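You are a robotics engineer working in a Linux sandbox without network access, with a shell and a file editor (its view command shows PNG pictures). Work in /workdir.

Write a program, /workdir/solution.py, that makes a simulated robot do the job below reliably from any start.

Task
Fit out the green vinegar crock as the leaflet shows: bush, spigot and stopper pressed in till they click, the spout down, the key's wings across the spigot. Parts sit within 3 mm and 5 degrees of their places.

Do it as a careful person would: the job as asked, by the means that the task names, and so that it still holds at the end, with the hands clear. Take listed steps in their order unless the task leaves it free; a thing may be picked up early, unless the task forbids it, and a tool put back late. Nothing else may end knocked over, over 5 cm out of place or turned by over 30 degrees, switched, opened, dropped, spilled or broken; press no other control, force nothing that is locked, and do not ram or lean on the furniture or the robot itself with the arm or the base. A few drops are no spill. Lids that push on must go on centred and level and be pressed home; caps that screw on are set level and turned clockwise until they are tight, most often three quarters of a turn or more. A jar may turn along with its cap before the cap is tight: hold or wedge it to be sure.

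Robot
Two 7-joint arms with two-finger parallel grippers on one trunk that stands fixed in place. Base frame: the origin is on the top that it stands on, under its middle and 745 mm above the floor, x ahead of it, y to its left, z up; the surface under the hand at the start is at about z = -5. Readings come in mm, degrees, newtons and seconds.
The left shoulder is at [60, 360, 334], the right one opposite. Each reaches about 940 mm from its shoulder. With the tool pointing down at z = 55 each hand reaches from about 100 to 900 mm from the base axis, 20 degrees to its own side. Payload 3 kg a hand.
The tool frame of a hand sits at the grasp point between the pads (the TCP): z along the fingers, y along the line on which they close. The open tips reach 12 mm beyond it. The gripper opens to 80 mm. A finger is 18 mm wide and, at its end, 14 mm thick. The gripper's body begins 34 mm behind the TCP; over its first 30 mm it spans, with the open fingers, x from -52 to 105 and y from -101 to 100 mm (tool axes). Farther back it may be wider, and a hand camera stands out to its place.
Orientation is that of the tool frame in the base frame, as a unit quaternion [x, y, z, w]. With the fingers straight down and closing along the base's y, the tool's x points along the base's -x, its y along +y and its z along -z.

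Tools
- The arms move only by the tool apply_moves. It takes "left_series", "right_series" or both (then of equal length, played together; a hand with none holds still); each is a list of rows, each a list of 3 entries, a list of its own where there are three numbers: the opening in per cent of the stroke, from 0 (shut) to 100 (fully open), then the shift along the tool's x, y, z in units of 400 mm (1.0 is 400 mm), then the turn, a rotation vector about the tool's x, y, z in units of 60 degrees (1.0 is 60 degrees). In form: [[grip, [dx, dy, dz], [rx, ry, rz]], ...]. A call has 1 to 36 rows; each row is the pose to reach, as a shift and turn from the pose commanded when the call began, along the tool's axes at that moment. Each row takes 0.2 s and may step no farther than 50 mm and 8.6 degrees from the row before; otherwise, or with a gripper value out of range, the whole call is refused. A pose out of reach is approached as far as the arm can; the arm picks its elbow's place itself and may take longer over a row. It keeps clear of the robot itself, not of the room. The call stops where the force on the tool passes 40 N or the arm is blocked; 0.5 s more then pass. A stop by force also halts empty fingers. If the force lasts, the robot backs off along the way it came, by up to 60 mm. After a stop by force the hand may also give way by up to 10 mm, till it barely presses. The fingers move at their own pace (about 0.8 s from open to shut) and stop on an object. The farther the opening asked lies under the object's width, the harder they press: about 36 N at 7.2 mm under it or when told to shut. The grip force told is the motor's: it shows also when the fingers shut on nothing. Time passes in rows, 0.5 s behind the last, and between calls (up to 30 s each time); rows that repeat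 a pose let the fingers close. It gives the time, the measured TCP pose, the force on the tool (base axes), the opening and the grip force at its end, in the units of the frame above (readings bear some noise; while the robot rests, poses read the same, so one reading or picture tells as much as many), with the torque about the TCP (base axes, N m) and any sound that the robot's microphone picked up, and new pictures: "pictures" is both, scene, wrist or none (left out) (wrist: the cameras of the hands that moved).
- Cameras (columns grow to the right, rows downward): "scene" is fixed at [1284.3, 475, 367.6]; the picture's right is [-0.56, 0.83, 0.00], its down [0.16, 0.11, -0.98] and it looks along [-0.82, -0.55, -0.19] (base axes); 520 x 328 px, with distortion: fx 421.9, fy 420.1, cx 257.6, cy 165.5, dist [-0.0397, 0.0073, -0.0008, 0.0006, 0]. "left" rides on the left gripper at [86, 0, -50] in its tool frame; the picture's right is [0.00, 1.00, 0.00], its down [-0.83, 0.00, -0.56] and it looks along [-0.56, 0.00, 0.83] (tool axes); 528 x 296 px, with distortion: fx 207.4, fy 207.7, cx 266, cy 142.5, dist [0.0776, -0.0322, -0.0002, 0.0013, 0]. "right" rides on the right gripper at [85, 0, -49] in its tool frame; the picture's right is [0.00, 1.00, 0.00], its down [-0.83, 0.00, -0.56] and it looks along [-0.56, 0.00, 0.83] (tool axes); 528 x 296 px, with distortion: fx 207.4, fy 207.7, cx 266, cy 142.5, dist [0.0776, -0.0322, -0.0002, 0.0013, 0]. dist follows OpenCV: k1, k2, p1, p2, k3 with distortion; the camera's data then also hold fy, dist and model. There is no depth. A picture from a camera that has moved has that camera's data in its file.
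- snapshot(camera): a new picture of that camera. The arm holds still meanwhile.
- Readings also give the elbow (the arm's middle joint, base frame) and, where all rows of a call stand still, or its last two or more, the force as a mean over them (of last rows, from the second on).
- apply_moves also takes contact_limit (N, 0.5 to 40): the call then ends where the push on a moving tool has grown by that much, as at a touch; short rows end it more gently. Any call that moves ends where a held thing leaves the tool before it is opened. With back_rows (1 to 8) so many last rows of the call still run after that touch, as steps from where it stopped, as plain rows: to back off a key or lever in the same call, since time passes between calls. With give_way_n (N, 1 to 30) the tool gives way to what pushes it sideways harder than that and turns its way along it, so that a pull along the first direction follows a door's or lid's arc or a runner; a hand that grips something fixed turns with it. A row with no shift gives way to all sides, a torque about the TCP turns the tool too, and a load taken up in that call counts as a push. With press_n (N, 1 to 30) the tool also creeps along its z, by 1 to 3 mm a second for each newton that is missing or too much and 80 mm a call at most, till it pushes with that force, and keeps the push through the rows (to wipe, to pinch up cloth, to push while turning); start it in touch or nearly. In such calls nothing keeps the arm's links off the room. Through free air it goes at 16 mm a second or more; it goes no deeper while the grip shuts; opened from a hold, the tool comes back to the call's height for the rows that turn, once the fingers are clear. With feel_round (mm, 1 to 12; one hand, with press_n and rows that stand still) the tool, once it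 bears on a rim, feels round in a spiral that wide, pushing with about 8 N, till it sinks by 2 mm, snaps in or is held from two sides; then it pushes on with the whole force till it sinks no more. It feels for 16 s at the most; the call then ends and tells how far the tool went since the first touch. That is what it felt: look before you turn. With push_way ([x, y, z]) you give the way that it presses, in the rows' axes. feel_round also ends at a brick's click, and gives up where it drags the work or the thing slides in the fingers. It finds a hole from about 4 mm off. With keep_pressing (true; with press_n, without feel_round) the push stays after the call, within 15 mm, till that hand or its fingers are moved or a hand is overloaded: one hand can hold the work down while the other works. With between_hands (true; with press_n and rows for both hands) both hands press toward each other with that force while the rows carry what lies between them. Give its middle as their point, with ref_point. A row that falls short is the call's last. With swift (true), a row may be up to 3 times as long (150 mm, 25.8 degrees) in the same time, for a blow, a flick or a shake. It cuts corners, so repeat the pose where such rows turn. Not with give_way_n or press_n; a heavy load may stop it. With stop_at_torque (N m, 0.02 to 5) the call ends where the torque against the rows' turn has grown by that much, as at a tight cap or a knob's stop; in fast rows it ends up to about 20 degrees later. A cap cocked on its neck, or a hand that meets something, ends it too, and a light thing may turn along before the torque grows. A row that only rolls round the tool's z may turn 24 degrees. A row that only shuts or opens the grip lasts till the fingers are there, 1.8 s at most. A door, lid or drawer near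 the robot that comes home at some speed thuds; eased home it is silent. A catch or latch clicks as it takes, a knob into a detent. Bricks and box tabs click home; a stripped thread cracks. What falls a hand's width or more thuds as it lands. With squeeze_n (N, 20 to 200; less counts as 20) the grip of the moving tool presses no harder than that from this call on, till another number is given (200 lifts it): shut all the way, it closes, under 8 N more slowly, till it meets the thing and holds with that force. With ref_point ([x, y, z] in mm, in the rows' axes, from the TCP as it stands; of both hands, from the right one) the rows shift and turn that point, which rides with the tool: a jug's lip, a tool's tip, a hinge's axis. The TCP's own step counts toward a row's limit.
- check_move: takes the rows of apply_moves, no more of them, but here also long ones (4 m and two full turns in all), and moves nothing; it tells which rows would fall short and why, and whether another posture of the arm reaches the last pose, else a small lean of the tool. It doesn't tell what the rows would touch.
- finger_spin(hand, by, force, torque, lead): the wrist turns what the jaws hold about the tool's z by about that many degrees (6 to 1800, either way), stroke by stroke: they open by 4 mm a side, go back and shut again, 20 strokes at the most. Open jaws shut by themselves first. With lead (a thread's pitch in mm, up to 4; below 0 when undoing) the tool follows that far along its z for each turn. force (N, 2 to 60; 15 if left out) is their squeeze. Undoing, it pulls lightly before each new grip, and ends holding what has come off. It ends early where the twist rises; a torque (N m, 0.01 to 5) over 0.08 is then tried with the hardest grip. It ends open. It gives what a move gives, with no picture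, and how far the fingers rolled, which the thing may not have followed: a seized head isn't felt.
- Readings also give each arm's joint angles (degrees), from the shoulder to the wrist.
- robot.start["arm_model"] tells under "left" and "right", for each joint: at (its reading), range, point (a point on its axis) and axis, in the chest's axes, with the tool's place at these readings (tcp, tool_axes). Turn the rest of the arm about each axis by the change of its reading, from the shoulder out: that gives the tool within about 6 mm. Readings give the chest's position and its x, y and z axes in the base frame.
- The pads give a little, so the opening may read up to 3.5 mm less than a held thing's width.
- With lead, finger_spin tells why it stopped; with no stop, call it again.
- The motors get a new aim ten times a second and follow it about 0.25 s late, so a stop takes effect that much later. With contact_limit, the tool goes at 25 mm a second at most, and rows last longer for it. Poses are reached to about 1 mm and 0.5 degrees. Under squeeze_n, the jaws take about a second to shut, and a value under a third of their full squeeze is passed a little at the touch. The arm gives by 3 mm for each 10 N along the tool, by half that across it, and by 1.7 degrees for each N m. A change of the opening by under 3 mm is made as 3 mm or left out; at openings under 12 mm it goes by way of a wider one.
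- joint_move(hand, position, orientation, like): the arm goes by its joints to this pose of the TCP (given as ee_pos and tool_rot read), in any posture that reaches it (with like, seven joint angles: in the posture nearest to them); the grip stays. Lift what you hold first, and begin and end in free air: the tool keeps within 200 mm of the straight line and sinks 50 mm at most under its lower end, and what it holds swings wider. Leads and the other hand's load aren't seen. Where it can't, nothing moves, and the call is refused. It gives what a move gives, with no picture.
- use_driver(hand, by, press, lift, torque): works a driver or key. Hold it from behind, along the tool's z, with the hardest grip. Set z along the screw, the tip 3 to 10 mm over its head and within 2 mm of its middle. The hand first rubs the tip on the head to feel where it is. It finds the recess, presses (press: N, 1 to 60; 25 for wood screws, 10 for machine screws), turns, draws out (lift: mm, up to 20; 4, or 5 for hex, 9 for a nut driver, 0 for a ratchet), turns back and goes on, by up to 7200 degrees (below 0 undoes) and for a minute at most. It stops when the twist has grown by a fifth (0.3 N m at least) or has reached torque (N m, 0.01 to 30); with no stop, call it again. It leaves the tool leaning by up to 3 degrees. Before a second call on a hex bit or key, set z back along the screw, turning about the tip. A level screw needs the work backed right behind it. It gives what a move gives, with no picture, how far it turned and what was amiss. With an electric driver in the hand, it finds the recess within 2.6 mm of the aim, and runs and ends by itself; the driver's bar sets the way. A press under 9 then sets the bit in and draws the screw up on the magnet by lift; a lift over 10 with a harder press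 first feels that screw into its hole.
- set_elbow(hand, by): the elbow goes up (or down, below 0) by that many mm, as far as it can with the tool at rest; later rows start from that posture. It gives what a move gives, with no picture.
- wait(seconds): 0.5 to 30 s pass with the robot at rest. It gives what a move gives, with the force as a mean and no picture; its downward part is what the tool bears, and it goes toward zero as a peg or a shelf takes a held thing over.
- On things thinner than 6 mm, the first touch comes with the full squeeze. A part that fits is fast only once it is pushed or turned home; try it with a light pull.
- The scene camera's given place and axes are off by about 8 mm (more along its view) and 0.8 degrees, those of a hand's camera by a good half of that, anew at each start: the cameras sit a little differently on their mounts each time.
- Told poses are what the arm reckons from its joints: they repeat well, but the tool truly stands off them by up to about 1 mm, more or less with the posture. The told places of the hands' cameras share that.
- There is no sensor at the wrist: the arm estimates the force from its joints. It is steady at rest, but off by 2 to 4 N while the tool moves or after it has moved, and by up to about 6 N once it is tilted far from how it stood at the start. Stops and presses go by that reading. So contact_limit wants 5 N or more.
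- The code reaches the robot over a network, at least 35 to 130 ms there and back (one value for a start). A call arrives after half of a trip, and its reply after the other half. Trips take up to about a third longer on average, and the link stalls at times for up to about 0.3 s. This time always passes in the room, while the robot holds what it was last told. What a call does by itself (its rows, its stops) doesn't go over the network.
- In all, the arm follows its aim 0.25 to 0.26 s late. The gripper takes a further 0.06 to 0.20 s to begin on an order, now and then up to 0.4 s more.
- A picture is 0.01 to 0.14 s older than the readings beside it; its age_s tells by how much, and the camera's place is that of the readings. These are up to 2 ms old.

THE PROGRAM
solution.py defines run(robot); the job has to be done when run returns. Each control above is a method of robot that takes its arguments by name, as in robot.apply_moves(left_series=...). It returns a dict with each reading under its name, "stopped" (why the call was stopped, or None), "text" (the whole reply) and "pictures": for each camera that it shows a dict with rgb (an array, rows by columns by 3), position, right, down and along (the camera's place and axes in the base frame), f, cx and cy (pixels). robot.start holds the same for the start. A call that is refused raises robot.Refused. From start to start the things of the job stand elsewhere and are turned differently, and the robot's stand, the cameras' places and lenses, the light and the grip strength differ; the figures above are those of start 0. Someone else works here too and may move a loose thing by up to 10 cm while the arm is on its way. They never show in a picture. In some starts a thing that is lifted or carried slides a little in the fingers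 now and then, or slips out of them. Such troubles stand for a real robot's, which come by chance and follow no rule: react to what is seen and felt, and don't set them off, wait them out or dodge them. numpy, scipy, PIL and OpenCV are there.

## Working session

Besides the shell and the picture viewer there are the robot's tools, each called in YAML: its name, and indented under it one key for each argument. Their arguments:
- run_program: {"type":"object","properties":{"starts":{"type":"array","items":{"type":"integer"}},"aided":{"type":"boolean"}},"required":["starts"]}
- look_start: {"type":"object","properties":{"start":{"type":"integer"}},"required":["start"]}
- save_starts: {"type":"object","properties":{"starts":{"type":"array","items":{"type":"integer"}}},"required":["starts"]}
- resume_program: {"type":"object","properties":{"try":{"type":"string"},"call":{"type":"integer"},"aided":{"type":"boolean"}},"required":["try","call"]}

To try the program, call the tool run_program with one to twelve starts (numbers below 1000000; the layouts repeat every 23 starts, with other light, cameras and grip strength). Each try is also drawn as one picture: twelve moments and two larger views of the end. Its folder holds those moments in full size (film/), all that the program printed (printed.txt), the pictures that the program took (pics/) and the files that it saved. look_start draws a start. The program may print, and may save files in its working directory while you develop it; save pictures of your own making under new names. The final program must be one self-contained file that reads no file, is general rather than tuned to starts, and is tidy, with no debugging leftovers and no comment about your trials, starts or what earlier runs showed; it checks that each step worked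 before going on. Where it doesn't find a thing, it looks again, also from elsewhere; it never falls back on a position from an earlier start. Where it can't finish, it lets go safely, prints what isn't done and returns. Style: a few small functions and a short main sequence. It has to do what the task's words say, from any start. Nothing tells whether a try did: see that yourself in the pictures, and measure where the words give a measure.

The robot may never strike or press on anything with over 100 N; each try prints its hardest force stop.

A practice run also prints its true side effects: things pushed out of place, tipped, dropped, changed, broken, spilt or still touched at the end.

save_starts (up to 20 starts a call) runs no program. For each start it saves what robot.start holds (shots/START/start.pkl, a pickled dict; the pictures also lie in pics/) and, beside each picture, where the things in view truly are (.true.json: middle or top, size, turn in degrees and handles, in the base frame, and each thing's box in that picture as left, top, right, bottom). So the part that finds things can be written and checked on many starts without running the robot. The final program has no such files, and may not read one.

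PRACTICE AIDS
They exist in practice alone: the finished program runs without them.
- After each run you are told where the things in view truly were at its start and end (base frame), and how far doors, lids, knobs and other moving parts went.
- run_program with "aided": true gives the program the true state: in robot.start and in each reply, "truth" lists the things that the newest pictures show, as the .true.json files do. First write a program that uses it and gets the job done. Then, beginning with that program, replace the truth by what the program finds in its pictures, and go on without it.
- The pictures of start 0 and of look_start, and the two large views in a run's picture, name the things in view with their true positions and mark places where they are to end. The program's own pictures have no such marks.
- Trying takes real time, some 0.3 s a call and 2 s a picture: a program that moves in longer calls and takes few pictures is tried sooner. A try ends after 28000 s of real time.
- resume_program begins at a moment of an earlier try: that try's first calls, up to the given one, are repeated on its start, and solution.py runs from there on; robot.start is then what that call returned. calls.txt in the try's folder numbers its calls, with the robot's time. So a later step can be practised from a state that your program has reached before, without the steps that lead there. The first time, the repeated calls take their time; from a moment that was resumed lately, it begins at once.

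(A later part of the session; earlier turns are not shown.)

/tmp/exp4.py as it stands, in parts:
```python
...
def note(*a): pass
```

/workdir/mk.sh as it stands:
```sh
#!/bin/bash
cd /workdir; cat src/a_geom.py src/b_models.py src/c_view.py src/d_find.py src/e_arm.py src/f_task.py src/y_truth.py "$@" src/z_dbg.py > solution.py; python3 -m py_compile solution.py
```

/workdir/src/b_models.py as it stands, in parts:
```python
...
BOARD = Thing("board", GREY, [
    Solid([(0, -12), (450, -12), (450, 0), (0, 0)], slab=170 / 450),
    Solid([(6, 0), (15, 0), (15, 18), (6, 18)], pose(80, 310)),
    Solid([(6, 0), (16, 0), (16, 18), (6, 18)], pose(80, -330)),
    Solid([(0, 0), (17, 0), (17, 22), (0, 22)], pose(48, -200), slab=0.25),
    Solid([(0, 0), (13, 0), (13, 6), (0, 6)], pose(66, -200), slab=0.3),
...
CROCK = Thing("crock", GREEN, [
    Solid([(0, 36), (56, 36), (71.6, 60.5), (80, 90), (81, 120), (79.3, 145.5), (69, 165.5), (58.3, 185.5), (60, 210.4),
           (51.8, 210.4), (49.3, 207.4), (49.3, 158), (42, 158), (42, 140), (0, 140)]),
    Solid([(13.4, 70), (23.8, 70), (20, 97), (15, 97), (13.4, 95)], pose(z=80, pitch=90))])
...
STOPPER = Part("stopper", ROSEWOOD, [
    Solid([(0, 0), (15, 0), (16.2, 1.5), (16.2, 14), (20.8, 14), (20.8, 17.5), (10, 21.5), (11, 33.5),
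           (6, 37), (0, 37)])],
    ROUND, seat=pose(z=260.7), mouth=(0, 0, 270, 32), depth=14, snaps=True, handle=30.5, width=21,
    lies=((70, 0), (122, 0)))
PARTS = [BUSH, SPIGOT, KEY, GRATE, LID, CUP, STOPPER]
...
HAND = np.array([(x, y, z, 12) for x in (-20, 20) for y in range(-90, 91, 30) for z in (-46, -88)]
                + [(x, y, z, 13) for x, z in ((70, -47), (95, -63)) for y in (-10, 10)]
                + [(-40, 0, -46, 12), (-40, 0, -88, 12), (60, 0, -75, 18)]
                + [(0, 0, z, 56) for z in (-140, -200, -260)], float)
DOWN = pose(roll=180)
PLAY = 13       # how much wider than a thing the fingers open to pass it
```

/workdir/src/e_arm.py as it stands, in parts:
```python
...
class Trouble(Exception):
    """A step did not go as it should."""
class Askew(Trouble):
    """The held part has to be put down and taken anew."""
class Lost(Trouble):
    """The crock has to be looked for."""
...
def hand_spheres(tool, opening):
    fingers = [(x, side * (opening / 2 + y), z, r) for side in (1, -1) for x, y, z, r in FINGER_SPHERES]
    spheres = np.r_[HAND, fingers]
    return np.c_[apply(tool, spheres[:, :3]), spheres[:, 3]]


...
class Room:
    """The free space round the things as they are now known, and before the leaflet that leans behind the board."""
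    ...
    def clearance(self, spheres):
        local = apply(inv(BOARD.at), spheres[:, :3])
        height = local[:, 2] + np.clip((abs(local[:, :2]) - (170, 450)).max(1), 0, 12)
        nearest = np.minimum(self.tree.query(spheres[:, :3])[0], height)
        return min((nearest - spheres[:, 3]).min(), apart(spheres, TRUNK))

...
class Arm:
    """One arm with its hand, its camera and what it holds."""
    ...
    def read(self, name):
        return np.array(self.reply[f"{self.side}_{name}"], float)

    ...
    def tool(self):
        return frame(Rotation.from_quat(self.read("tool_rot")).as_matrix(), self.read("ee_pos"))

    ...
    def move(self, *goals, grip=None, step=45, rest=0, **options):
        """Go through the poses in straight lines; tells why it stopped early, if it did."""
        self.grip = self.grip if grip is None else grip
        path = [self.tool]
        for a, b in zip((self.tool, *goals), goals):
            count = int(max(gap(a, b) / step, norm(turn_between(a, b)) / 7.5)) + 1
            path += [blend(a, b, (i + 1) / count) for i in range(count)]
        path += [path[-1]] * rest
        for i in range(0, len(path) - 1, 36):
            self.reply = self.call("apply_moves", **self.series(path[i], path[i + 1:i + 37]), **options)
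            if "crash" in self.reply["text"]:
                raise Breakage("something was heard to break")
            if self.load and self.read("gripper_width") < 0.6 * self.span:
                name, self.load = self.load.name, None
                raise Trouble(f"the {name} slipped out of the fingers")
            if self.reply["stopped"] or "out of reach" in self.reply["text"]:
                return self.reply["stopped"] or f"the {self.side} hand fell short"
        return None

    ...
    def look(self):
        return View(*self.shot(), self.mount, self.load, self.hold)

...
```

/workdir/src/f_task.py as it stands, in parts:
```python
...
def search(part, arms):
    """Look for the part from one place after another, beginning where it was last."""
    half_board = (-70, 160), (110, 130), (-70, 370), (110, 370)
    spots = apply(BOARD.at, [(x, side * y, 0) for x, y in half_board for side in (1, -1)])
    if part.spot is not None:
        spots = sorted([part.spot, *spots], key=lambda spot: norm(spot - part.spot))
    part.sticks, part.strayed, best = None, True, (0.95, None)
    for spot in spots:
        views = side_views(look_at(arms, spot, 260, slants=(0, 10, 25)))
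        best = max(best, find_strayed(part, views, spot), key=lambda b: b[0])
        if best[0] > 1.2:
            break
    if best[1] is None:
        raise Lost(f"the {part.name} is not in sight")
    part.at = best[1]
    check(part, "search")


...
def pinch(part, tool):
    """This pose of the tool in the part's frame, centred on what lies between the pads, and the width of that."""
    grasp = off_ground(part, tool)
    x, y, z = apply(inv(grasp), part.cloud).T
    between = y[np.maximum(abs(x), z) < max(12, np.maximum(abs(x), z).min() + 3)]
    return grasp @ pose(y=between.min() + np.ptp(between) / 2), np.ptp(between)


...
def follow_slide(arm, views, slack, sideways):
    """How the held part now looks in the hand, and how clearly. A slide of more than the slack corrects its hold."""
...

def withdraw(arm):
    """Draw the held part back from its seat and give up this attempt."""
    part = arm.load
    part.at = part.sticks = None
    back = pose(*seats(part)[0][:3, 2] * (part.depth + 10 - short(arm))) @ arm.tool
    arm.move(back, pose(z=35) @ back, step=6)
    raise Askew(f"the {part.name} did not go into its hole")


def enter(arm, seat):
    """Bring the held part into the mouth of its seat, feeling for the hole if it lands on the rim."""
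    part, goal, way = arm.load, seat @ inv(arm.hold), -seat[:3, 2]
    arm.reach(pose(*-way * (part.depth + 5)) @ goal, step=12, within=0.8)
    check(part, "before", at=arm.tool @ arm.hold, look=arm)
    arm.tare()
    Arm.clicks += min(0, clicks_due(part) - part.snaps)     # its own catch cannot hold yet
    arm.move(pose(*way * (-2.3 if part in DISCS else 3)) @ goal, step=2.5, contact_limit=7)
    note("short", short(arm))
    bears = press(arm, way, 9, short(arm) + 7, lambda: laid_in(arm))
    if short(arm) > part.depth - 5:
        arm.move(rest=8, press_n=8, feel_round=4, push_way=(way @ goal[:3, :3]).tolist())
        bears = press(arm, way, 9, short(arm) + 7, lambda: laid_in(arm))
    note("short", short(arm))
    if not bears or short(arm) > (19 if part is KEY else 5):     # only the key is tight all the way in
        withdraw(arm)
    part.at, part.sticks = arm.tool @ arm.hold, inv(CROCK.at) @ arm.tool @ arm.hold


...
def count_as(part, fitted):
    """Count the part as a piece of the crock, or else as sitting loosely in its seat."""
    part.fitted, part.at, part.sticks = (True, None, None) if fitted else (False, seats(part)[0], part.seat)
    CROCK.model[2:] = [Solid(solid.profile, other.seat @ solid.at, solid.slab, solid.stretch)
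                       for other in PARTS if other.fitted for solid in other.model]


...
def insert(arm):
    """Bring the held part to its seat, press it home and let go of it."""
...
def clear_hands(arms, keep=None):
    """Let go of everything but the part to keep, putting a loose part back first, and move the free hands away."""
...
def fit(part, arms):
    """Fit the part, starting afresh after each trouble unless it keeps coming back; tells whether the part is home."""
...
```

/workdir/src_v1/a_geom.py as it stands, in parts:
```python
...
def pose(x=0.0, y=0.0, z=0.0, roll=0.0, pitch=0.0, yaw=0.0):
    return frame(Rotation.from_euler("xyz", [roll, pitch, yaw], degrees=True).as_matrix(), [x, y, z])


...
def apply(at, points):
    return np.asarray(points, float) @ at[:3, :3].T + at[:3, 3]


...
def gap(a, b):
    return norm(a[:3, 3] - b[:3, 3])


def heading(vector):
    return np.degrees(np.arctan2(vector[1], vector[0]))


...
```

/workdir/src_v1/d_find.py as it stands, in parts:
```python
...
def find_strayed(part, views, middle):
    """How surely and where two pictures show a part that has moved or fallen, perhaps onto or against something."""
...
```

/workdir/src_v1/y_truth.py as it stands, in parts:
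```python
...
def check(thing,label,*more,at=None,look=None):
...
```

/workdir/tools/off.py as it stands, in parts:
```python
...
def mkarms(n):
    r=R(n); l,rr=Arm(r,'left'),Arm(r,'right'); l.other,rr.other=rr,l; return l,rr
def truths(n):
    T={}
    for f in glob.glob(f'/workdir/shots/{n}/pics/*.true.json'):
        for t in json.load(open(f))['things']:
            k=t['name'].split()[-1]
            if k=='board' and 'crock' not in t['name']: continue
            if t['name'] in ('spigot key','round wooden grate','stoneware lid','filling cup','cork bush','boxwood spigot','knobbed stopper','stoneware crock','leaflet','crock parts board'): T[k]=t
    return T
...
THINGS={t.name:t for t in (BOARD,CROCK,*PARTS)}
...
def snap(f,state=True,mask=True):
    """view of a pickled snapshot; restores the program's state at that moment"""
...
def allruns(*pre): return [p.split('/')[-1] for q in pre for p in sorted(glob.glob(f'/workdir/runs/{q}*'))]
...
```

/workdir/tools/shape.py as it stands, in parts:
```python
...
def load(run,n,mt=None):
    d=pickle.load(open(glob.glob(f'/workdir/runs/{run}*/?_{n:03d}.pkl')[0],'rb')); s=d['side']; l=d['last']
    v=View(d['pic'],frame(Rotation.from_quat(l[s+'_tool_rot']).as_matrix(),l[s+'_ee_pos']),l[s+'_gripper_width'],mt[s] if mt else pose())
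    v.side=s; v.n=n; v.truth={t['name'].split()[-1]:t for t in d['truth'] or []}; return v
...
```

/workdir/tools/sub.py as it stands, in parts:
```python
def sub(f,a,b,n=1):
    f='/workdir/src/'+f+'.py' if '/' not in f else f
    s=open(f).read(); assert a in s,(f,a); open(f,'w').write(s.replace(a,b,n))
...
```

```bash
cd /workdir; cat src/d_find.py
```

```text
def refine(thing, at, views, spread, pivot=None, reaches=(4, 2.5, 1.5), focus=WHOLE):
    """The thing's pose after fitting its edges, shifted and turned in the pivot's frame, and how well they agree."""
    pivot, change, agree = pose(*at[:3, 3]) if pivot is None else pivot, np.zeros(6), 0
    spin = np.r_[0, 0, 0, at[:3, 2] @ pivot[:3, :3]] * (thing.turns is ROUND)

    def moved(change):
        return pivot @ nudge(change - spin * (spin @ change)) @ inv(pivot) @ at

    for reach in reaches:
        sets = [(view, *outline(thing.model, moved(change), view.eye, view.bodies(thing), focus)) for view in views]
        if sets := [edges for edges in sets if len(edges[1])]:
            change, agree = fit_edges(sets, moved, spread, reach, change)
    return moved(change), agree


def slide(thing, at, view, radius):
    """Slide the thing level, by about the radius at most, to where its silhouette best matches in colour and edges."""
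    middle = apply(at, thing.middle)
    if angle(unit(middle - view.eye), view.at[:3, 2]) > 58:
        return 0, at
    rates = (view.project(middle + np.eye(3)[:2]) - view.project(middle)).T
    bands = [band for solid in thing.model for band in view.project(apply(at, solid.bands)).clip(-200, 700)]
    pixels = np.concatenate(bands)
    border, reach = int(min(np.ptp(pixels, axis=0).mean() / 7, 12)) + 2, int(radius * norm(rates, 2))
    low = np.floor(pixels.min(0)) - border
    size = np.int32(np.ceil(pixels.max(0)) + border - low + 1)
    fine = np.zeros(3 * size[::-1], np.float32)
    for band in bands:
        cv2.fillConvexPoly(fine, cv2.convexHull(np.int32(3 * (band - low) + 1.5)), 1)
    mask = cv2.resize(fine, size, interpolation=cv2.INTER_AREA)
    ring = cv2.dilate(mask, cv2.getStructuringElement(cv2.MORPH_ELLIPSE, (2 * border + 1,) * 2))
    ring -= cv2.dilate(mask, np.ones((3, 3)))
    edges = grain(mask) * mask.sum() / norm(grain(mask), axis=2).sum()
    seen, clear = (cv2.warpAffine(np.float32(image), np.c_[np.eye(2), reach - low], size + 2 * reach)
                   for image in (np.dstack([view.likeness(thing.tint), view.grain]), view.clear))
    scores = cv2.matchTemplate(seen, np.dstack([mask - ring * min(1, mask.sum() / ring.sum()), edges]), cv2.TM_CCORR)
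    scores /= 2 * np.maximum(cv2.matchTemplate(clear, mask, cv2.TM_CCORR), min(0.7 * mask.sum(), 4000))
    _, score, _, best = cv2.minMaxLoc(scores)
    return score, pose(*np.linalg.lstsq(rates, np.subtract(best, reach))[0]) @ at


def find(thing, views, rests, spots, radius, spread):
    """How sure the best match is (0 to 2) of any of these resting poses near any of the spots, and its pose."""
    room, fits = Room(thing), []
    tries = [(*slide(thing, pose(*spot) @ rest, view, radius), view)
             for view, spot, rest in itertools.product(views, spots, rests)]
    for score, at, view in sorted(tries, key=lambda t: -t[0]):
        if score < 0.15 or len(fits) > 30:
            break
        fresh = sum(gap(at, other) < 15 for _, other in fits) < 4
        if fresh and (thing not in PARTS or room.has_place(thing, at, view)):
            at, agree = refine(thing, slide(thing, at, view, radius / 4)[1], [view], spread)
            fits.append((slide(thing, at, view, 0)[0] + agree, at))
    return max(fits, key=lambda fit: fit[0], default=(0, None))


def find_board(views):
    """The board's pose, with x toward the edge that lies away from the robot."""
    rests = [pose(z=7, yaw=yaw) for yaw in range(-90, 90, 3)]
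    sure, at = find(BOARD, views, rests, [(450, 0)], 350, [20, 20, 0, 0, 0, 3])     # anywhere within the arms' reach
    note("board", sure)
    if sure < 0.5:
        raise Lost("the parts board is not in sight")
    return refine(BOARD, at, views, [20, 20, 5, 0, 0, 3], reaches=(12, 6, 3, 1.5))[0]


def find_crock(views):
    spots = apply(BOARD.at, list(itertools.product((-80, 80), range(-320, 321, 160), [0])))[:, :2]
    sure, at = find(CROCK, views, [frame(BOARD.at[:3, :3], [0, 0, BOARD.at[2, 3]])], spots, 120, [9, 9, 3, 0, 0, 0])
    note("crock", sure)
    if sure < 0.9:
        raise Lost("the crock is not in sight")
    at, _ = refine(CROCK, at, views, [5, 5, 5, 0, 0, 0])
    turned = [at @ pose(yaw=yaw) for yaw in range(0, 360, 3)]
    at = max(turned, key=lambda at: sum(slide(CROCK, at, view, 0)[0] for view in views))
    return refine(CROCK, at, views, [5, 5, 5, 0, 0, 5])[0]


def grounded(part, at):
    """The part's pose with these axes when it touches the plane z = 0 over the origin."""
    return frame(at[:3, :3], [0, 0, -(part.cloud @ at[2, :3]).min()])


def find_part(part, views, middle, span, lies=()):
    """How surely and where the pictures show the part near the middle, as laid out or lying in one of these ways."""
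    rests = [{BUSH: pose(z=22, pitch=90), SPIGOT: pose(z=32, pitch=90)}.get(part, pose())]
    rests += [grounded(part, pose(pitch=tilt) @ pose(yaw=turn)) for tilt, turn in lies]
    rests = [pose(z=BOARD.at[2, 3], yaw=yaw) @ rest for rest in rests
             for yaw in range(0, 360 // len(part.turns) if abs(rest[2, 2]) > 0.99 else 360, 15)]
    shifts = [(x, y, 0) for x in range(-span[0], span[0] + 1, 90) for y in range(-span[1], span[1] + 1, 90)]
    sure, at = find(part, views, rests, apply(frame(BOARD.at[:3, :3], middle), shifts)[:, :2], 60, [5, 5, 0, 0, 0, 10])
    note("find", part.name, sure)
    return sure, at


def find_strayed(part, views, middle):
    """How surely and where two pictures show a part that has moved or fallen, perhaps onto or against something."""
    askew = list(itertools.product(range(12, 180, 16), range(0, 360 // len(part.turns), 30)))
    best = (0, None)
    for span, lies in (((135, 135), part.lies), ((0, 0), askew)):
        if best[0] > 1.45 or (at := find_part(part, views[:1], middle, span, lies)[1]) is None:
            break
        at, agree = measure(part, around(at, 3), views)
        sure, middle = agree + min(slide(part, at, view, 0)[0] for view in views), apply(at, part.middle)
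        note("stereo", agree, sure)
        if sure > best[0] + 0.12:
            best = sure, at
    return best


def measure(thing, starts, views, focus=WHOLE, yaw=3):
    """The best fit from any of these poses, with the height free, and how well it agrees."""
    tilt = 3 if thing in PARTS and thing.strayed and abs(starts[0][2, 2]) < 0.99 else 0
    return max((refine(thing, at, views, [4, 4, 2, tilt, tilt, yaw], reaches=(7, 4, 2.5, 1.5), focus=focus)
                for at in starts), key=lambda fit: fit[1])


def around(at, radius):
    """The pose and its six neighbours at that distance."""
    return [at] + [pose(*side * radius * axis) @ at for axis in np.eye(3) for side in (1, -1)]


def track(part, views):
    """The part's pose in these pictures if it is still about where it was; else None."""
    starts = around(part.at, 3) + [slide(part, part.at, view, 12)[1] for view in views]
    if part.started and part in (BUSH, SPIGOT):     # these sag and creep out until they have clicked
        starts += [CROCK.at @ part.seat @ pose(pitch=sag) @ pose(z=out)
                   for sag in (2, 7, 13) for out in range(1, 20, 4)]
    at, agree = measure(part, starts, views)
    cover = max(slide(part, at, view, 0)[0] for view in views)
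    note("track", part.name, cover, agree)
    return at if agree + cover / 3 > 0.5 else None


def track_crock(views, focus):
    """Measure the crock anew: its turn from the whole of it, its place from the piece in focus."""
    starts = [CROCK.at @ pose(x, y) for x in (0, -5, 5) for y in range(-12, 13, 4)]
    at, _ = measure(CROCK, starts, views, focus, yaw=0)
    if focus[0]:
        turned, _ = refine(CROCK, at, views, [8, 8, 2, 0, 0, 4], reaches=(12, 7, 4, 2.5, 1.5))
        at = frame(turned[:3, :3], apply(at, focus[:3])) @ inv(pose(*focus[:3]))
    at, agree = measure(CROCK, around(at, 2), views, focus, yaw=0)
    check(CROCK, "aim", agree, (at - CROCK.at)[:3, 3], at=at)
    if agree < (0.33 if gap(at, CROCK.at) < 4 else 0.38):
        raise Lost("the crock is not where it was")
    CROCK.at = at
```

```bash
cd /workdir; f_() { sed 's/q=\[[^]]*\]//; s/(the readings.*//; s/apply_moves //; s/the commanded pose.*//' | grep -v check_move| cut -c1-170; }; sed -n '/^346 /,/^362 /p' runs/062_start91/log.txt | f_; echo; sed -n '/^126 /,/^143 /p' runs/062_start90/log.txt | f_; python3 - <<'E'
import pickle,glob
from PIL import Image, ImageDraw
fs=['runs/062_start91/l_347.pkl','runs/062_start91/l_349.pkl','runs/062_start87/l_363.pkl','runs/062_start86/l_412.pkl','runs/062_start86/l_414.pkl']+sorted(glob.glob('runs/062_start90/r_1[34]*.pkl'))[-1:]
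W=Image.new('RGB',(528*3,296*2+400))
for i,k in enumerate(fs):
    try: im=Image.fromarray(pickle.load(open(k,'rb'))['pic']['rgb'])
    except Exception as e: print(e); continue
    ImageDraw.Draw(im).text((4,4),k,fill='yellow'); W.paste(im,(528*(i%3),296*(i//3)))
W.paste(Image.open('runs/062_start86/film.png').crop((0,600,640,1000)),(0,592))
W.save('/tmp/m.png')
E
```

```text
346 left {} t=618.0 p=[428.5, -85.4, 301.1] F=[-0.4, 0.8, -2.7] w=32.8/33.9  
347 snapshot left {'camera': 'left'} 
348 left {} t=619.5 p=[383.9, -44.3, 302.0] F=[-0.6, 0.6, -2.5] w=32.8/33.5  
349 snapshot left {'camera': 'left'} 
350 left {} t=620.5 p=[406.0, -65.4, 302.2] F=[-0.4, 0.8, -1.4] w=32.8/33.8  
# slid 1.8 [ 0.48  0.02 11.84] [ 0.13 -0.27  0.02] 0.1 0.53
# CHECK aim crock err [-1.4  1.6  0.3] yaw 0.1 tilt 90 0.7 [0.02 0.48 0.35]
351 left {} t=624.6 p=[406.8, -63.4, 271.9] F=[-1.5, 0.2, 1.1] w=2.9/0.1  stopped in row 3 (left hand): the held thing left the tool; 
# TROUBLE the lid slipped out of the fingers
352 left {} t=626.1 p=[407.0, -63.4, 272.3] F=[-0.9, 0.1, 1.2] w=15.8/0.1  
353 left {'contact_limit': 11} t=628.7 p=[406.8, -63.4, 296.3] F=[0.8, 1.4, -0.3] w=15.8/0.0  
354 left {} t=629.9 p=[406.8, -63.7, 322.7] F=[-0.3, 0.3, -0.6] w=15.8/0.1  
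355 left {} t=631.5 p=[406.8, -63.7, 322.6] F=[-0.4, 0.3, -0.6] w=79.9/0.0  
# travel left 1 0 0.8 (80, (0, 0, 0, 0, 0, 0, 0))
357 left {} t=636.6 p=[439.7, 575.5, 431.8] F=[-0.1, 0.1, 0.1] w=79.9/0.0  
358 left {} t=637.5 p=[440.5, 575.6, 430.2] F=[-0.7, 0.4, 0.2] w=79.9/0.0  
359 joint_move left {'hand': 'left', 'position': [440.0, 575.84, 430.0], 'like': [-35.04, -22.31, 4.65, 127.39, 1.83, 74.86, -31.21], 'orientation': [0.0, 1.0, 0.0, 0.0]}
# travel left 1 0 0.8 (80, (0, 0, 0, 0, 0, 0, 0))
361 left {} t=643.4 p=[461.8, 245.9, 186.2] F=[-0.3, 0.6, 1.5] w=79.9/0.1  
362 left {} t=644.4 p=[463.7, 247.4, 184.2] F=[0.0, -0.1, 0.8] w=79.9/0.1  

126 right {} t=254.8 p=[500.0, -102.3, 129.9] F=[-1.4, 1.1, 0.3] w=23.8/38.7  
127 snapshot right {'camera': 'right'} 
128 right {} t=256.2 p=[544.1, -60.5, 130.0] F=[-2.6, -0.8, -0.1] w=23.8/39.5  
129 snapshot right {'camera': 'right'} 
130 right {} t=257.3 p=[522.3, -82.2, 130.1] F=[-1.2, 1.7, -0.8] w=23.8/38.6  
# slid 1.8 [-0.2  -0.01 -0.59] [ 0.07 -0.17  0.23] 0.49 0.49
# CHECK aim crock err [1.4 0.5 0.1] yaw -0.8 tilt 90 0.71 [-1.16  1.83  0.06]
131 right {} t=261.2 p=[514.0, -73.0, 84.6] F=[-2.3, 1.1, 0.7] w=23.7/39.3  
132 snapshot right {'camera': 'right'} 
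# CHECK before spigot err [-0.6  0.  20.3] yaw 5.3 tilt 89
133 right {'contact_limit': 7} t=264.3 p=[498.1, -56.6, 85.8] F=[-2.0, 0.1, -0.9] w=23.7/38.5  stopped in row 12 (right hand): the force on the tool changed by as much as
# short 7.8
134 right {} t=265.5 p=[498.0, -55.6, 86.1] F=[-1.8, -0.2, -1.3] w=23.7/38.7  
135 right {} t=266.6 p=[496.3, -54.6, 85.7] F=[-0.8, -0.4, -0.9] w=23.7/38.9  
136 right {} t=267.8 p=[495.3, -53.8, 85.4] F=[-0.1, -0.4, -0.8] w=23.7/39.3  
137 right {} t=269.0 p=[494.4, -52.8, 85.5] F=[-0.4, -0.9, -1.1] w=23.7/38.7  
138 right {} t=270.1 p=[493.4, -51.4, 85.5] F=[-0.4, -0.4, -0.8] w=23.7/39.1  
139 right {} t=271.3 p=[492.5, -50.5, 85.7] F=[-0.6, -0.2, -1.5] w=23.7/38.9  
140 right {} t=272.4 p=[492.0, -50.1, 85.7] F=[1.2, -1.6, -1.9] w=23.7/38.9  
141 right {} t=273.6 p=[492.0, -50.1, 85.9] F=[1.9, -2.5, -1.9] w=23.7/39.2  
142 right {} t=274.8 p=[491.8, -50.0, 86.6] F=[2.9, -4.2, -1.0] w=23.7/38.5  
# press 9 1.58 9 [ 0.12  0.11 -1.7 ]
# short -1.31
143 left {} t=275.9 p=[339.4, 40.2, 203.7] F=[0.4, -0.1, 4.5] w=10.9/38.9  
```

View /tmp/m.png

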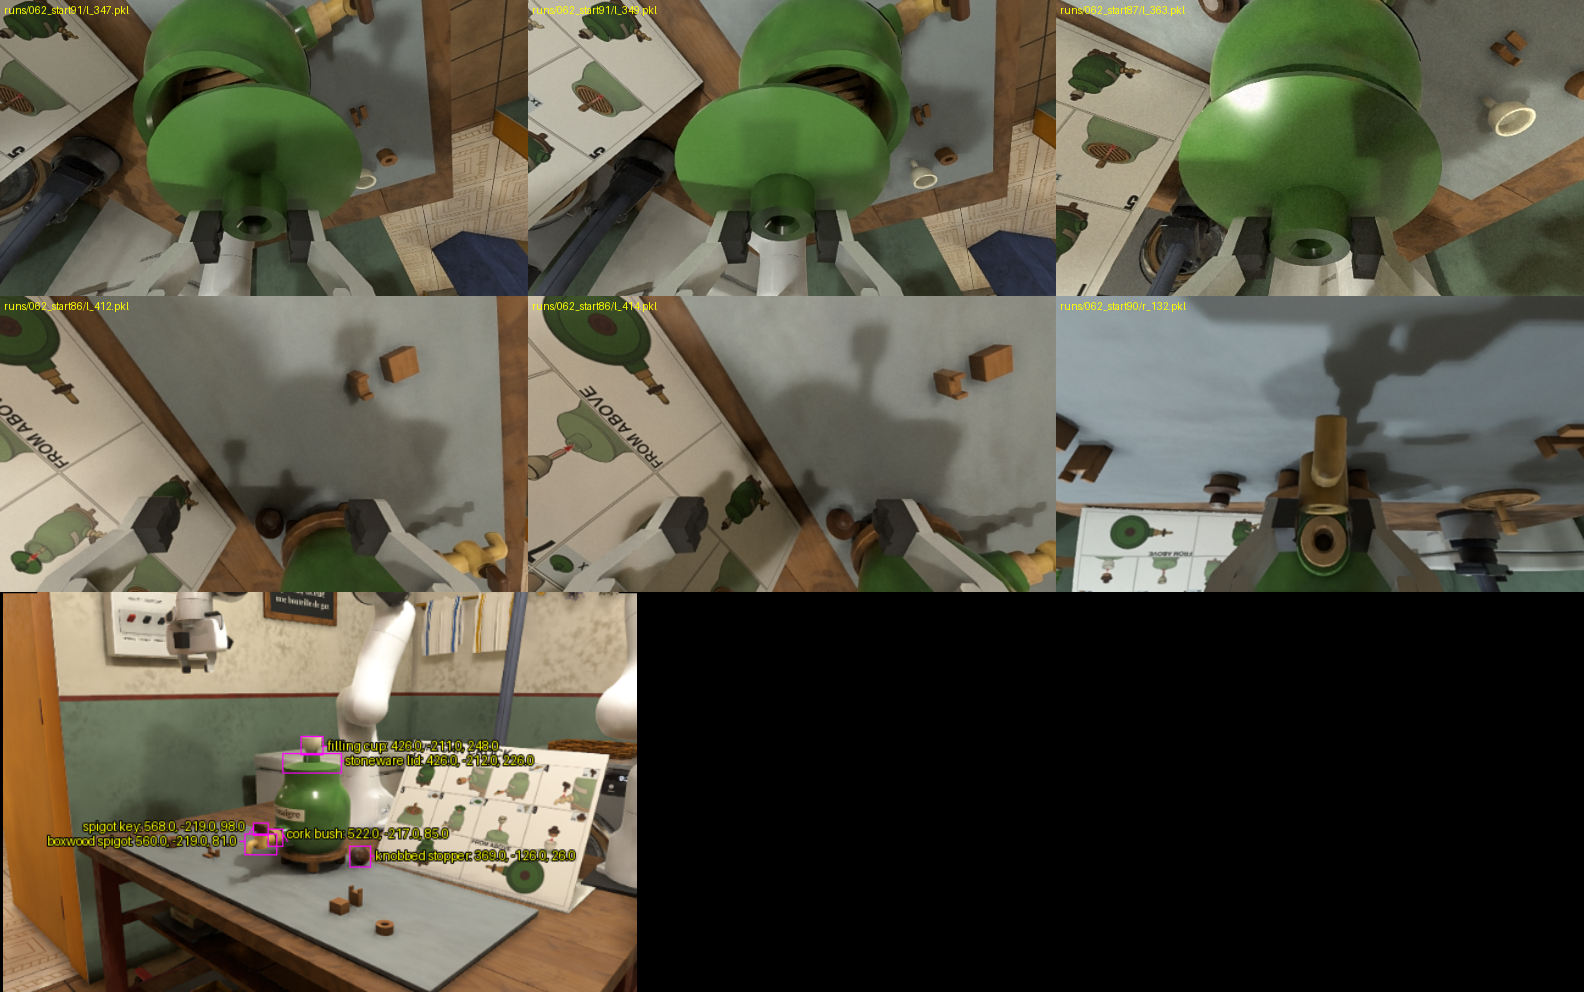

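```bash
cd /workdir; python3 - <<'E'
import glob,re,numpy as np
seen=set()
for f in sorted(glob.glob('runs/0[2-6]*/log.txt')):
    L=open(f).read().split('\n')
    for i,l in enumerate(L):
        if 'TROUBLE' in l and 'slipped' in l:
            j=max(k for k in range(i) if 'squeeze_n' in L[k]) if any('squeeze_n' in x for x in L[:i]) else 0
            g=lambda s:(float(re.search(r't=([\d.]+)',s)[1]),np.array(eval(re.search(r'p=(\[[^]]*\])',s)[1])))
            try: t0,p0=g(L[j]); t1,p1=g(L[i-1])
            except Exception: continue
            out=open(f.replace('log','printed')).read()
            print(f[5:-8],l.split()[3],'moved',(p1-p0).round(),'z',p1[2],'FAIL '+out.strip().split('\n')[-2][-40:] if 'Not fitted' in out else '')
E
```

```text
023_start0 grate moved [-1. -0. 51.] z 99.1 
023_start12 spigot moved [  4. -47.  71.] z 108.4 FAIL spigot: the spigot does not stay put
032_start27 lid moved [ -8. -13. 143.] z 187.1 
043_start26 key moved [  20. -163.  110.] z 155.1 FAIL key: the key does not stay put
043_start38 spigot moved [ -4.   1. 132.] z 176.3 FAIL  left hand met something on its way down
043_start41 spigot moved [ 0.  0. 50.] z 118.1 FAIL e commanded pose is now the measured one
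043_start41 spigot moved [-2. 16. 83.] z 111.0 FAIL e commanded pose is now the measured one
043_start41 spigot moved [  6.  10. 111.] z 180.6 FAIL e commanded pose is now the measured one
043_start44 key moved [-123. -112.  107.] z 156.8 
043_start44 grate moved [ 92.  12. 160.] z 215.3 
045_start26 spigot moved [ 0.  0. 50.] z 91.4 
045_start26 key moved [ 5. 16. 55.] z 75.6 
045_start26 key moved [-0.  0. 50.] z 72.5 
045_start26 key moved [27.  1. 35.] z 55.7 
045_start26 key moved [28. 12. 52.] z 72.0 
045_start26 grate moved [-1.  0. 50.] z 101.5 
045_start44 bush moved [-0. -0. 50.] z 85.7 
045_start44 key moved [-42. -46.  65.] z 115.0 
045_start44 grate moved [-0. -0. 46.] z 101.8 
045_start45 lid moved [ 23. -42. 113.] z 158.9 
046_start48 cup moved [ 0. -0. 43.] z 106.6 
047_start58 key moved [ 0.  0. 50.] z 93.8 
051_start66 grate moved [ 58.   2. 134.] z 185.1 
051_start68 key moved [ -5. -48.  58.] z 101.6 
051_start68 grate moved [ 1.  0. 50.] z 101.8 
051_start71 cup moved [ 0. -0. 50.] z 119.1 
051_start71 cup moved [-0. -0. 50.] z 120.3 
062_start86 stopper moved [ 58. -73. 198.] z 238.6 FAIL  no hand can take the stopper as it lies
062_start87 spigot moved [-0.  0. 49.] z 95.3 
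062_start91 lid moved [ -44. -309.  226.] z 271.9 FAIL lid: the lid is not in sight
```

```bash
cd /workdir; ls /tmp/*.py tools; cat src/c_view.py | sed -n 1,75p
```

```text
/tmp/a1.py
/tmp/a2.py
/tmp/a3.py
/tmp/a4.py
/tmp/a5.py
/tmp/a6.py
/tmp/a7.py
/tmp/b1.py
/tmp/b2.py
/tmp/b3.py
/tmp/b4.py
/tmp/b5.py
/tmp/b6.py
/tmp/bg.py
/tmp/drop.py
/tmp/drop2.py
/tmp/e.py
/tmp/e1.py
/tmp/e2.py
/tmp/e3.py
/tmp/e4.py
/tmp/e5.py
/tmp/e6.py
/tmp/e7.py
/tmp/e8.py
/tmp/ed1.py
/tmp/ed2.py
/tmp/ed3.py
/tmp/ed4.py
/tmp/exp1.py
/tmp/exp2.py
/tmp/exp3.py
/tmp/exp4.py
/tmp/f_press.py
/tmp/k1.py
/tmp/k10.py
/tmp/k11.py
/tmp/k2.py
/tmp/k3.py
/tmp/k4.py
/tmp/k5.py
/tmp/k6.py
/tmp/k7.py
/tmp/k8.py
/tmp/k9.py
/tmp/l1.py
/tmp/l2.py
/tmp/l3.py
/tmp/l4.py
/tmp/l5.py
/tmp/l6.py
/tmp/l7.py
/tmp/mock.py
/tmp/mock2.py
/tmp/ov.py
/tmp/p1.py
/tmp/pop.py
/tmp/pressstat.py
/tmp/probe.py
/tmp/probe2.py
/tmp/probe3.py
/tmp/probe4.py
/tmp/probe5.py
/tmp/res.py
/tmp/res3.py
/tmp/t.py
/tmp/t2.py
/tmp/touch.py
/tmp/tr.py

tools:
ba.py
m1.py
m2.py
m3.py
m4.py
m5.py
m6.py
m7.py
m8.py
m9.py
mont.py
off.py
pk.py
plan.py
shape.py
sub.py
tr.py
truths.py
# ---------------------------------------------------------------- seeing

class View:
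    """One picture of a hand camera, with the camera's pose corrected by its mount."""

    def __init__(self, picture, tool, opening, mount=pose(), load=None, hold=None):
        axes = Rotation.from_matrix(np.column_stack([picture[k] for k in ("right", "down", "along")])).as_matrix()
        self.at = frame(axes, picture["position"]) @ mount
        self.eye, self.tool, self.opening, self.lens = self.at[:3, 3], tool, opening, picture
        rgb = cv2.GaussianBlur(np.asarray(picture["rgb"], np.float32), (0, 0), 0.6)
        self.contrast = rgb @ np.float32([[0.33, 1.5, 1], [0.33, -1.5, 1], [0.33, 0, -2]])
        self.light = cv2.GaussianBlur(rgb.mean(2), (0, 0), 3) + 15
        self.tint = np.log(rgb + 14) @ np.float32([[1, 0], [-1, -1], [0, 1]])
        self.likenesses = {}
        self.clear = np.pad(np.ones(np.subtract(rgb.shape[:2], 6), np.uint8), 3)
        for side, piece in itertools.product((1, -1), FINGER):
            corners = [(x * edge, side * (opening / 2 + y), z) for x, y, z in piece for edge in (1, -1)]
            cv2.fillConvexPoly(self.clear, cv2.convexHull(np.int32(self.project(apply(tool, corners)))), 0)
        for solid in load.model if load else []:
            for band in self.project(apply(tool @ hold, solid.bands)):
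                hull = cv2.convexHull(np.int32(band))
                cv2.polylines(cv2.fillConvexPoly(self.clear, hull, 0), [hull], True, 0, 7)
        self.grain = grain(self.contrast)
        self.grain *= (self.clear / (norm(self.grain, axis=2) + (self.light / 8) ** 2))[..., None]

    def project(self, points):
        x, y, z = np.moveaxis(apply(inv(self.at), points), -1, 0)
        x, y = x / np.maximum(z, 1), y / np.maximum(z, 1)
        k1, k2, p1, p2, k3 = self.lens["dist"]
        r = np.minimum(x * x + y * y, 2.2)
        scale = 1 + r * (k1 + r * (k2 + r * k3)) + np.clip(2 * (p1 * y + p2 * x), -0.1, 0.1)
        return np.stack([(x * scale + p2 * r) * self.lens["f"] + self.lens["cx"],
                         (y * scale + p1 * r) * self.lens["fy"] + self.lens["cy"]], -1)

    def bodies(self, but):
        """The models and poses of what else may stand in the way."""
        return [(thing.model, thing.at) for thing in (CROCK, *PARTS) if thing is not but and thing.at is not None]

    def likeness(self, tint):
        """How well each pixel matches the tint, from 0 to 1. The board serves as a grey card."""
        if tint not in self.likenesses:
            grey = np.exp(-(norm(self.tint - (-0.025, -0.07), axis=2) / 0.125) ** 4) * self.clear
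            if tint == GREY:
                return grey
            top = self.project(apply(BOARD.at, np.mgrid[-168:169:8, -448:449:8, :1].reshape(3, -1).T))
            board = cv2.fillConvexPoly(np.zeros_like(self.clear), cv2.convexHull(np.int32(top.clip(-9999, 9999))), 1)
            card = self.tint[grey * board > 0.3]
            seen = self.tint - (np.median(card, 0) if len(card) > 50 else (-0.025, -0.07))
            strength = seen @ tint / np.dot(tint, tint)
            astray = norm(seen - strength[..., None] * tint, axis=2) / (0.05 + 0.15 * norm(tint))
            window = np.interp(strength, [0.25, 0.6, 1.5, 2], [0, 1, 1, 0])
            if tint[0] > 0.2:       # off the board, the table and the floor look like the wooden parts
                window *= board
            self.likenesses[tint] = np.float32(window * np.exp(-astray ** 2) * self.clear)
        return self.likenesses[tint]

    def across(self, points, along):
        """The picture's direction across each edge."""
        return unit(self.project(points + 0.2 * along) - self.project(points))[:, ::-1] * [1, -1]

    def edges_near(self, pixels, across, reach):
        """How far across each pixel the likeliest edge lies, and how clear it is (0 to 1)."""
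        steps = np.arange(-reach - 1, reach + 1.1, 0.5)
        line = sample(self.contrast, pixels[:, None] + across[:, None] * steps[:, None], cv2.INTER_CUBIC)
        slope = norm(line[:, 2:] - line[:, :-2], axis=2) / sample(self.light, pixels[:, None]).clip(1)
        before, here, after = slope[:, :-2], slope[:, 1:-1], slope[:, 2:]
        peaks = here * (here >= before) * (here > after)
        best = np.arange(len(pixels)), np.argmax(peaks * np.exp(-(steps[2:-2] / reach) ** 2), 1)
        fine = 0.25 * (after - before)[best] / np.maximum((2 * here - before - after)[best], 1e-6)
        clarity = np.clip((peaks[best] - 0.03) / 0.15, 0, 1) * sample(self.clear, pixels[:, None])[:, 0]
        return steps[2:-2][best[1]] + np.clip(fine, -0.5, 0.5), clarity


def sample(image, pixels, mode=cv2.INTER_NEAREST):
    return cv2.remap(image, np.float32(np.clip(pixels, -9, 9999)), None, mode)
```

```bash
cd /workdir; cat tools/off.py; cat /tmp/b6.py | head -40
```

```text
import sys; sys.path.insert(0,'/workdir/tools')
from shape import *
import shape
_BASE=list(CROCK.model)
class R:
    def __init__(s,n): s.start=pickle.load(open(f'/workdir/shots/{n}/start.pkl','rb'))
def mkarms(n):
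    r=R(n); l,rr=Arm(r,'left'),Arm(r,'right'); l.other,rr.other=rr,l; return l,rr
def truths(n):
    T={}
    for f in glob.glob(f'/workdir/shots/{n}/pics/*.true.json'):
        for t in json.load(open(f))['things']:
            k=t['name'].split()[-1]
            if k=='board' and 'crock' not in t['name']: continue
            if t['name'] in ('spigot key','round wooden grate','stoneware lid','filling cup','cork bush','boxwood spigot','knobbed stopper','stoneware crock','leaflet','crock parts board'): T[k]=t
    return T
def setup(n):
    T=truths(n)
    for t in (CROCK,*PARTS): t.at=true_pose(t.name,T[t.name]) if t.name in T else None; t.fitted=False
    BOARD.at=true_pose('board',T['board']) if 'board' in T else CROCK.at@pose(69)
    return T
THINGS={t.name:t for t in (BOARD,CROCK,*PARTS)}
NAMES=('spigot key','round wooden grate','stoneware lid','filling cup','cork bush','boxwood spigot','knobbed stopper','stoneware crock','crock parts board')
def snap(f,state=True,mask=True):
    """view of a pickled snapshot; restores the program's state at that moment"""
    if not f.endswith('.pkl'): r,n=f.split(':'); f=glob.glob(f'/workdir/runs/{r}/?_{int(n):03d}.pkl')[0]
    d=pickle.load(open(f,'rb')); s=d['side']; l=d['last']; st=d['state']
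    if state:
        for k,a in st['at'].items(): THINGS[k].at=a
        CROCK.model=_BASE+[Solid(s.profile,q.seat@s.at,s.slab,s.stretch) for q in PARTS if q.name in st.get('fitted',()) for s in q.model]
        for p in PARTS: p.fitted=p.name in st.get('fitted',()); p.sticks=inv(CROCK.at)@p.at if p.name in st['started'] and p.at is not None else None
    ld=THINGS.get(st['load'])
    v=View(d['pic'],frame(Rotation.from_quat(l[s+'_tool_rot']).as_matrix(),l[s+'_ee_pos']),l[s+'_gripper_width'],pose() if st['mount'] is None else st['mount'],ld if mask else None,st['hold'])
    v.side=s; v.n=int(f[-7:-4]); v.truth={t['name'].split()[-1]:t for t in d['truth'] or [] if t['name'] in NAMES}; v.ld=ld; v.hold=st['hold']; v.mount=st['mount']; v.f=f; v.last=l; return v
def snaps(run): return sorted(glob.glob(f'/workdir/runs/{run}/?_*.pkl'),key=lambda f:f[-7:])
import re
def events(runs,pat):
    """(run, match, numbers of the preceding snapshots)"""
    for run in runs:
        ns=[]
        for l in open(f'/workdir/runs/{run}/log.txt'):
            if re.match(r'\d+ snapshot',l): ns.append(int(l.split()[0]))
            m=re.match(pat,l)
            if m: yield run,m,ns[:]
def allruns(*pre): return [p.split('/')[-1] for q in pre for p in sorted(glob.glob(f'/workdir/runs/{q}*'))]
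def plot(sets,out='/workdir/v/f3.png'):
    im=np.full((480,1000,3),255,np.uint8)
    for f in (lambda p:(int(270-p[1]*.38),int(400-p[0]*.38)),lambda p:(int(640+p[0]*.38),int(400-p[2]*.38))):
        for t in (BOARD,CROCK,*PARTS):
            if t.at is not None:
                for p in apply(t.at,t.cloud[::3]): cv2.circle(im,f(p),0,(0,120,0))
        for S,c in zip(sets,((255,0,0),(0,0,255),(0,170,200),(150,150,150))):
            for s in S: cv2.circle(im,f(s),int(s[3]*.38),c,1,cv2.LINE_AA)
    cv2.imwrite(out,im)
exec(open('/workdir/tools/off.py').read())
import types
N=[]; shape.note=lambda *a:N.append(a)
MID={'bush':[0,0,-1],'spigot':[3.4,0,20.5],'key':[0,0,22],'grate':[0,0,26],'lid':[0,0,20],'cup':[0,0,32],'stopper':[0,0,18.5]}
for run,name,ns in pickle.load(open('/tmp/cases.pkl','rb')):
    P=THINGS[name]; v0=snap(f'{run}:{ns[0]}'); arm=types.SimpleNamespace(load=P,hold=v0.hold,seen=v0.hold,origin=v0.tool@v0.hold,span=v0.opening,mount=v0.mount)
    arm.seen,c=follow_slide(arm,[v0],3.5,2); h1=arm.hold
    v1,v2,v3=[snap(f'{run}:{n}') for n in ns[1:]]; a=follow_slide(arm,[v1,v2],1.8,.35)[1]; tool=v3.tool; t=v3.truth[name]
    y=unit(tool[:3,1]*[1,1,0]); A=np.c_[np.cross(y,[0,0,-1]),y,[0,0,-1]]
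    e=[((t['centre']-apply(tool@h,MID[name]))@A)[[0,2]] for h in (v0.hold,arm.hold)]; tilt=t['tilt']-(90 if name in('bush','spigot') else 0)
    if norm(e[0])>2.8 or abs(tilt)>2 or arm.hold is not v0.hold or a<.6*c: print(run[1:3],run[9:],name[:4],e[0].round(1),'t',tilt,'new',e[1].round(1),f"p{turn_between(pose(),arm.hold@inv(v0.hold))[1]:.1f} a{c:.2f} {a:.2f}",'FIRST'*(h1 is not v0.hold),flush=True)
print('end')
```

```bash
cd /workdir; cat > /tmp/c1.py <<'E'
exec(open('/workdir/tools/off.py').read())
import types
N=[]; shape.note=lambda *a:N.append(a)
MID={'bush':[0,0,-1],'spigot':[3.4,0,20.5],'key':[0,0,22],'grate':[0,0,26],'lid':[0,0,20],'cup':[0,0,32],'stopper':[0,0,18.5]}
cases=[]
for run in allruns(sys.argv[1]):
    ns=[]
    for l in open(f'/workdir/runs/{run}/log.txt'):
        if re.match(r'\d+ snapshot',l): ns.append(int(l.split()[0]))
        if l.startswith('# slid 3.5'): first=ns[-1]
        if l.startswith('# slid 1.8'): two=ns[-2:]
        if l.startswith('# CHECK before'): cases.append((run,l.split()[3],[first,*two,ns[-1]]))
for run,name,ns in cases:
    P=THINGS[name]; v0=snap(f'{run}:{ns[0]}'); arm=types.SimpleNamespace(load=P,hold=v0.hold,seen=v0.hold,origin=v0.tool@v0.hold,span=v0.opening,mount=v0.mount)
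    arm.seen,c=follow_slide(arm,[v0],3.5,2)
    v1,v2,v3=[snap(f'{run}:{n}') for n in ns[1:]]; a=follow_slide(arm,[v1,v2],1.8,.35)[1]; tool=v3.tool; t=v3.truth.get(name); h1=arm.hold
    b=follow_slide(arm,[v3],1.8,.35)[1]; s=N[-1]
    if t is None: continue
    e=[t['centre']-apply(tool@h,MID[name]) for h in (h1,arm.hold)]; tilt=t['tilt']-(90 if name in('bush','spigot') else 0)
    print('!' if arm.hold is not h1 or b<.6*c or abs(e[0][2])>2.5 else ' ',run[1:3],run[9:],name[:4],e[0].round(1),'t',tilt,'new',e[1].round(1),'slid',s[2].round(1),s[3].round(1),f"a{c:.2f} {a:.2f} {b:.2f}",flush=True)
print('! end',len(cases))
E
(python3 /tmp/c1.py 062 > /tmp/c1a.txt 2>&1 &  python3 /tmp/c1.py 051 > /tmp/c1b.txt 2>&1; wait); grep -hv '^  ' /tmp/c1a.txt /tmp/c1b.txt
```

```text
! 62 81 grat [-0.4 -0.1  1.4] t 0 new [-1.   0.6 -1.1] slid [-0.1  0.1 -2.5] [-0.   3.2 -0. ] a0.49 0.49 0.58
! 62 85 spig [-0.1  0.1 -1.2] t 0 new [-0.4  0.2  1.8] slid [ 1.1 -0.   2.3] [0.  3.1 0.1] a0.69 0.60 0.58
! 62 87 lid [-0.2 -0.5 -5.3] t 0 new [-0.1 -0.1 -0.7] slid [0.1 0.3 4.5] [-0.1  0.1  0. ] a0.55 0.55 0.58
! 62 87 cup [-4.1  0.2 -0.2] t 3 new [-2.8 -0.1  5.7] slid [-1.3  0.1  5.8] [0.3 3.6 0. ] a0.62 0.60 0.34
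! 62 90 spig [  0.6  -0.  -20.3] t -1 new [  0.6  -0.  -20.3] slid [-0.3  0.1 -0.8] [ 0.  -1.1  0.2] a0.68 0.49 0.27
! end 82
! 51 54 grat [ 0.9 -0.3  2.9] t 0 new [ 0.9 -0.3  2.9] slid [0.5 0.1 0. ] [-0.   0.5  0. ] a0.57 0.46 0.52
! 51 67 cup [ 1.2 -1.  -0.5] t 1 new [-1.3  1.3 -3.6] slid [ 1.6  0.3 -2.6] [ 0.1 -6.7  0.1] a0.63 0.54 0.59
! end 84
```

```bash
cd /workdir; cat /tmp/res3.py; echo ----; cat /tmp/drop2.py; python3 - <<'E'
import sys; sys.path.insert(0,'tools')
from sub import sub
f='src/f_task.py'
sub(f,'''    if best[1] is None:
        raise Lost(''','''    if best[1] is None:
        part.sticks = part.seat     # look next whether it has dropped into its seat
        raise Lost(''')
sub(f,'''def withdraw(arm):
    """Draw the held part back from its seat and give up this attempt."""''','''def withdraw(arm, trouble=None):
    """Draw the held part back from its seat and give up this attempt."""''')
sub(f,'''    raise Askew(f"the {part.name} did not go into its hole")''','''    raise trouble or Askew(f"the {part.name} did not go into its hole")''')
sub(f,'''    check(part, "before", at=arm.tool @ arm.hold, look=arm)
''','''    seen, agree = follow_slide(arm, [arm.look()], slack=np.inf, sideways=0.35)
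    check(part, "before", at=arm.tool @ arm.hold)
    if gap(pose(), seen @ inv(arm.seen)) > 3.5 or agree < 0.5 * arm.clarity:
        withdraw(arm, Trouble(f"the {part.name} has slid in the fingers"))
''')
E
```

```text
def run(robot):
    arms = left, right = Arm(robot, "left"), Arm(robot, "right")
    left.other, right.other = right, left
    for part in PARTS[:3]:
        CROCK.model += [Solid(solid.profile, part.seat @ solid.at, solid.slab, solid.stretch) for solid in part.model]
        part.fitted=True
    for part in PARTS[3:]:
        note("=====", part.name)
        if not fit(part, arms):
            print("Not fitted:", ", ".join(part.name for part in PARTS if not part.fitted))
            break
    clear_hands(arms)
----

_pick=pick; _dropped=set()
def pick(part, arms, plan):
    arm=_pick(part, arms, plan)
    if part.name in _dropped or part.started or part in (GRATE,LID): return arm
    _dropped.add(part.name); rng=np.random.default_rng(int(CROCK.at[0,3]*10)+len(_dropped))
    arm.load=None
    arm.move(pose(*rng.uniform(-25,25,2),rng.uniform(0,20))@arm.tool@pose(pitch=rng.uniform(-15,15),roll=rng.uniform(-12,12)),step=8,rest=1)
    arm.move(grip=80,rest=8)
    raise Trouble('practice drop')
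```

```bash
cd /workdir; grep -n "CHECK search\|CHECK survey" runs/062_start86/log.txt | tail -3; cat > /tmp/c2.py <<'E'
exec(open('/workdir/tools/off.py').read())
import time
v=snap('062_start86:414'); v0=snap('062_start86:412')
arms=mkarms(86%23); P=STOPPER; P.strayed=True
sure,at=find_strayed(P,[v0,v],np.array([402,2,4.])); P.at=at
print(sure,(inv(BOARD.at)@at).round(2), (inv(BOARD.at)@CROCK.at).round(2))
T=truths(86%23); print(T.get('leaflet'), T.get('board'))
room=Room(P); res=[]
for z in np.linspace(5,32,4):
  for tilt in range(-60,61,10):
    for roll in (-20,-10,0,10,20):
      for yaw in range(0,360,15):
        g,w=pinch(P,pose(*apply(P.at,[0,0,z]),roll=roll,pitch=tilt,yaw=heading(P.at[:3,2])+yaw)@DOWN)
        h=hand_spheres(P.at@g,w+PLAY)
        res.append((round(room.clearance(h[:len(HAND)]),1),round(room.clearance(h[len(HAND):]),1),z,tilt,roll,yaw,round(w)))
for r in sorted(res)[::-1][:15]: print(*r)
print([r for r in sorted(res)[::-1] if r[4]==0][:3])
E
python3 /tmp/c2.py
```

```text
61:# CHECK survey bush err [ 1.7 -0.5 -0.4] yaw -1.6 tilt 90
63:# CHECK survey key err [ 0.6 -0.9 -0.4] yaw 0.5 tilt 0
609:# CHECK search stopper err [2.3 1.8 0.4] tilt 68
find stopper 1.4856739
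stereo 0.77545995 1.4673935
1.4673935 [[   0.27   -0.76    0.59 -142.11]
 [   0.3     0.65    0.7    69.27]
 [  -0.92   -0.01    0.4    14.48]
 [   0.      0.      0.      1.  ]] [[  1.    -0.01   0.   -71.92]
 [  0.01   1.    -0.    -1.87]
 [ -0.     0.     1.     0.76]
 [  0.     0.     0.     1.  ]]
None {'name': 'crock parts board', 'centre': [497.0, -214.0, 21.0], 'size': [900.0, 340.0, 45.0], 'yaw': 86.0, 'tilt': 0, 'foot_top_z': [-2.0, 43.0], 'box': [-15, -16, 320, 97]}
3.3 10.2 32.0 -60 -20 210 33
2.9 7.5 32.0 30 20 60 37
2.8 12.2 32.0 -60 -10 210 36
1.8 7.2 32.0 30 20 45 37
1.0 7.7 32.0 30 20 75 42
0.5 11.3 32.0 -10 -10 255 42
0.5 10.9 32.0 40 10 30 36
0.5 1.8 23.0 -10 -20 255 42
0.1 -1.9 23.0 20 -20 60 42
0.0 2.0 14.0 30 -10 45 42
-0.1 2.4 23.0 30 20 60 40
-0.1 -8.6 5.0 -20 -20 240 40
-0.6 10.6 23.0 -60 0 195 41
-0.8 -2.9 14.0 20 -20 60 42
-0.9 10.8 32.0 -60 10 195 37
[(np.float64(-0.6), np.float64(10.6), np.float64(23.0), -60, 0, 195, 41), (np.float64(-1.7), np.float64(14.3), np.float64(32.0), 10, 0, 45, 41), (np.float64(-1.7), np.float64(14.1), np.float64(32.0), -50, 0, 195, 35)]
```

```bash
cd /workdir; cat > /tmp/res4.py <<'E'

def run(robot):
    arms = left, right = Arm(robot, "left"), Arm(robot, "right")
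    left.other, right.other = right, left
    left.move(grip=60, rest=5); left.move(pose(z=60)@left.tool, grip=80)
    CROCK.at=pose()
    for part in PARTS[:4]: count_as(part, True)
    CROCK.at=None; Arm.clicks=2
    for part in PARTS[4:5]:
        note("=====", part.name)
        if not fit(part, arms):
            print("Not fitted:", ", ".join(part.name for part in PARTS if not part.fitted))
            break
    clear_hands(arms)
_search=search; _n=[0]
def search(part, arms):
    _n[0]+=1
    if _n[0]>2: raise ValueError
    return _search(part, arms)
E
./mk.sh /tmp/res4.py
```

```text
(no output)
```

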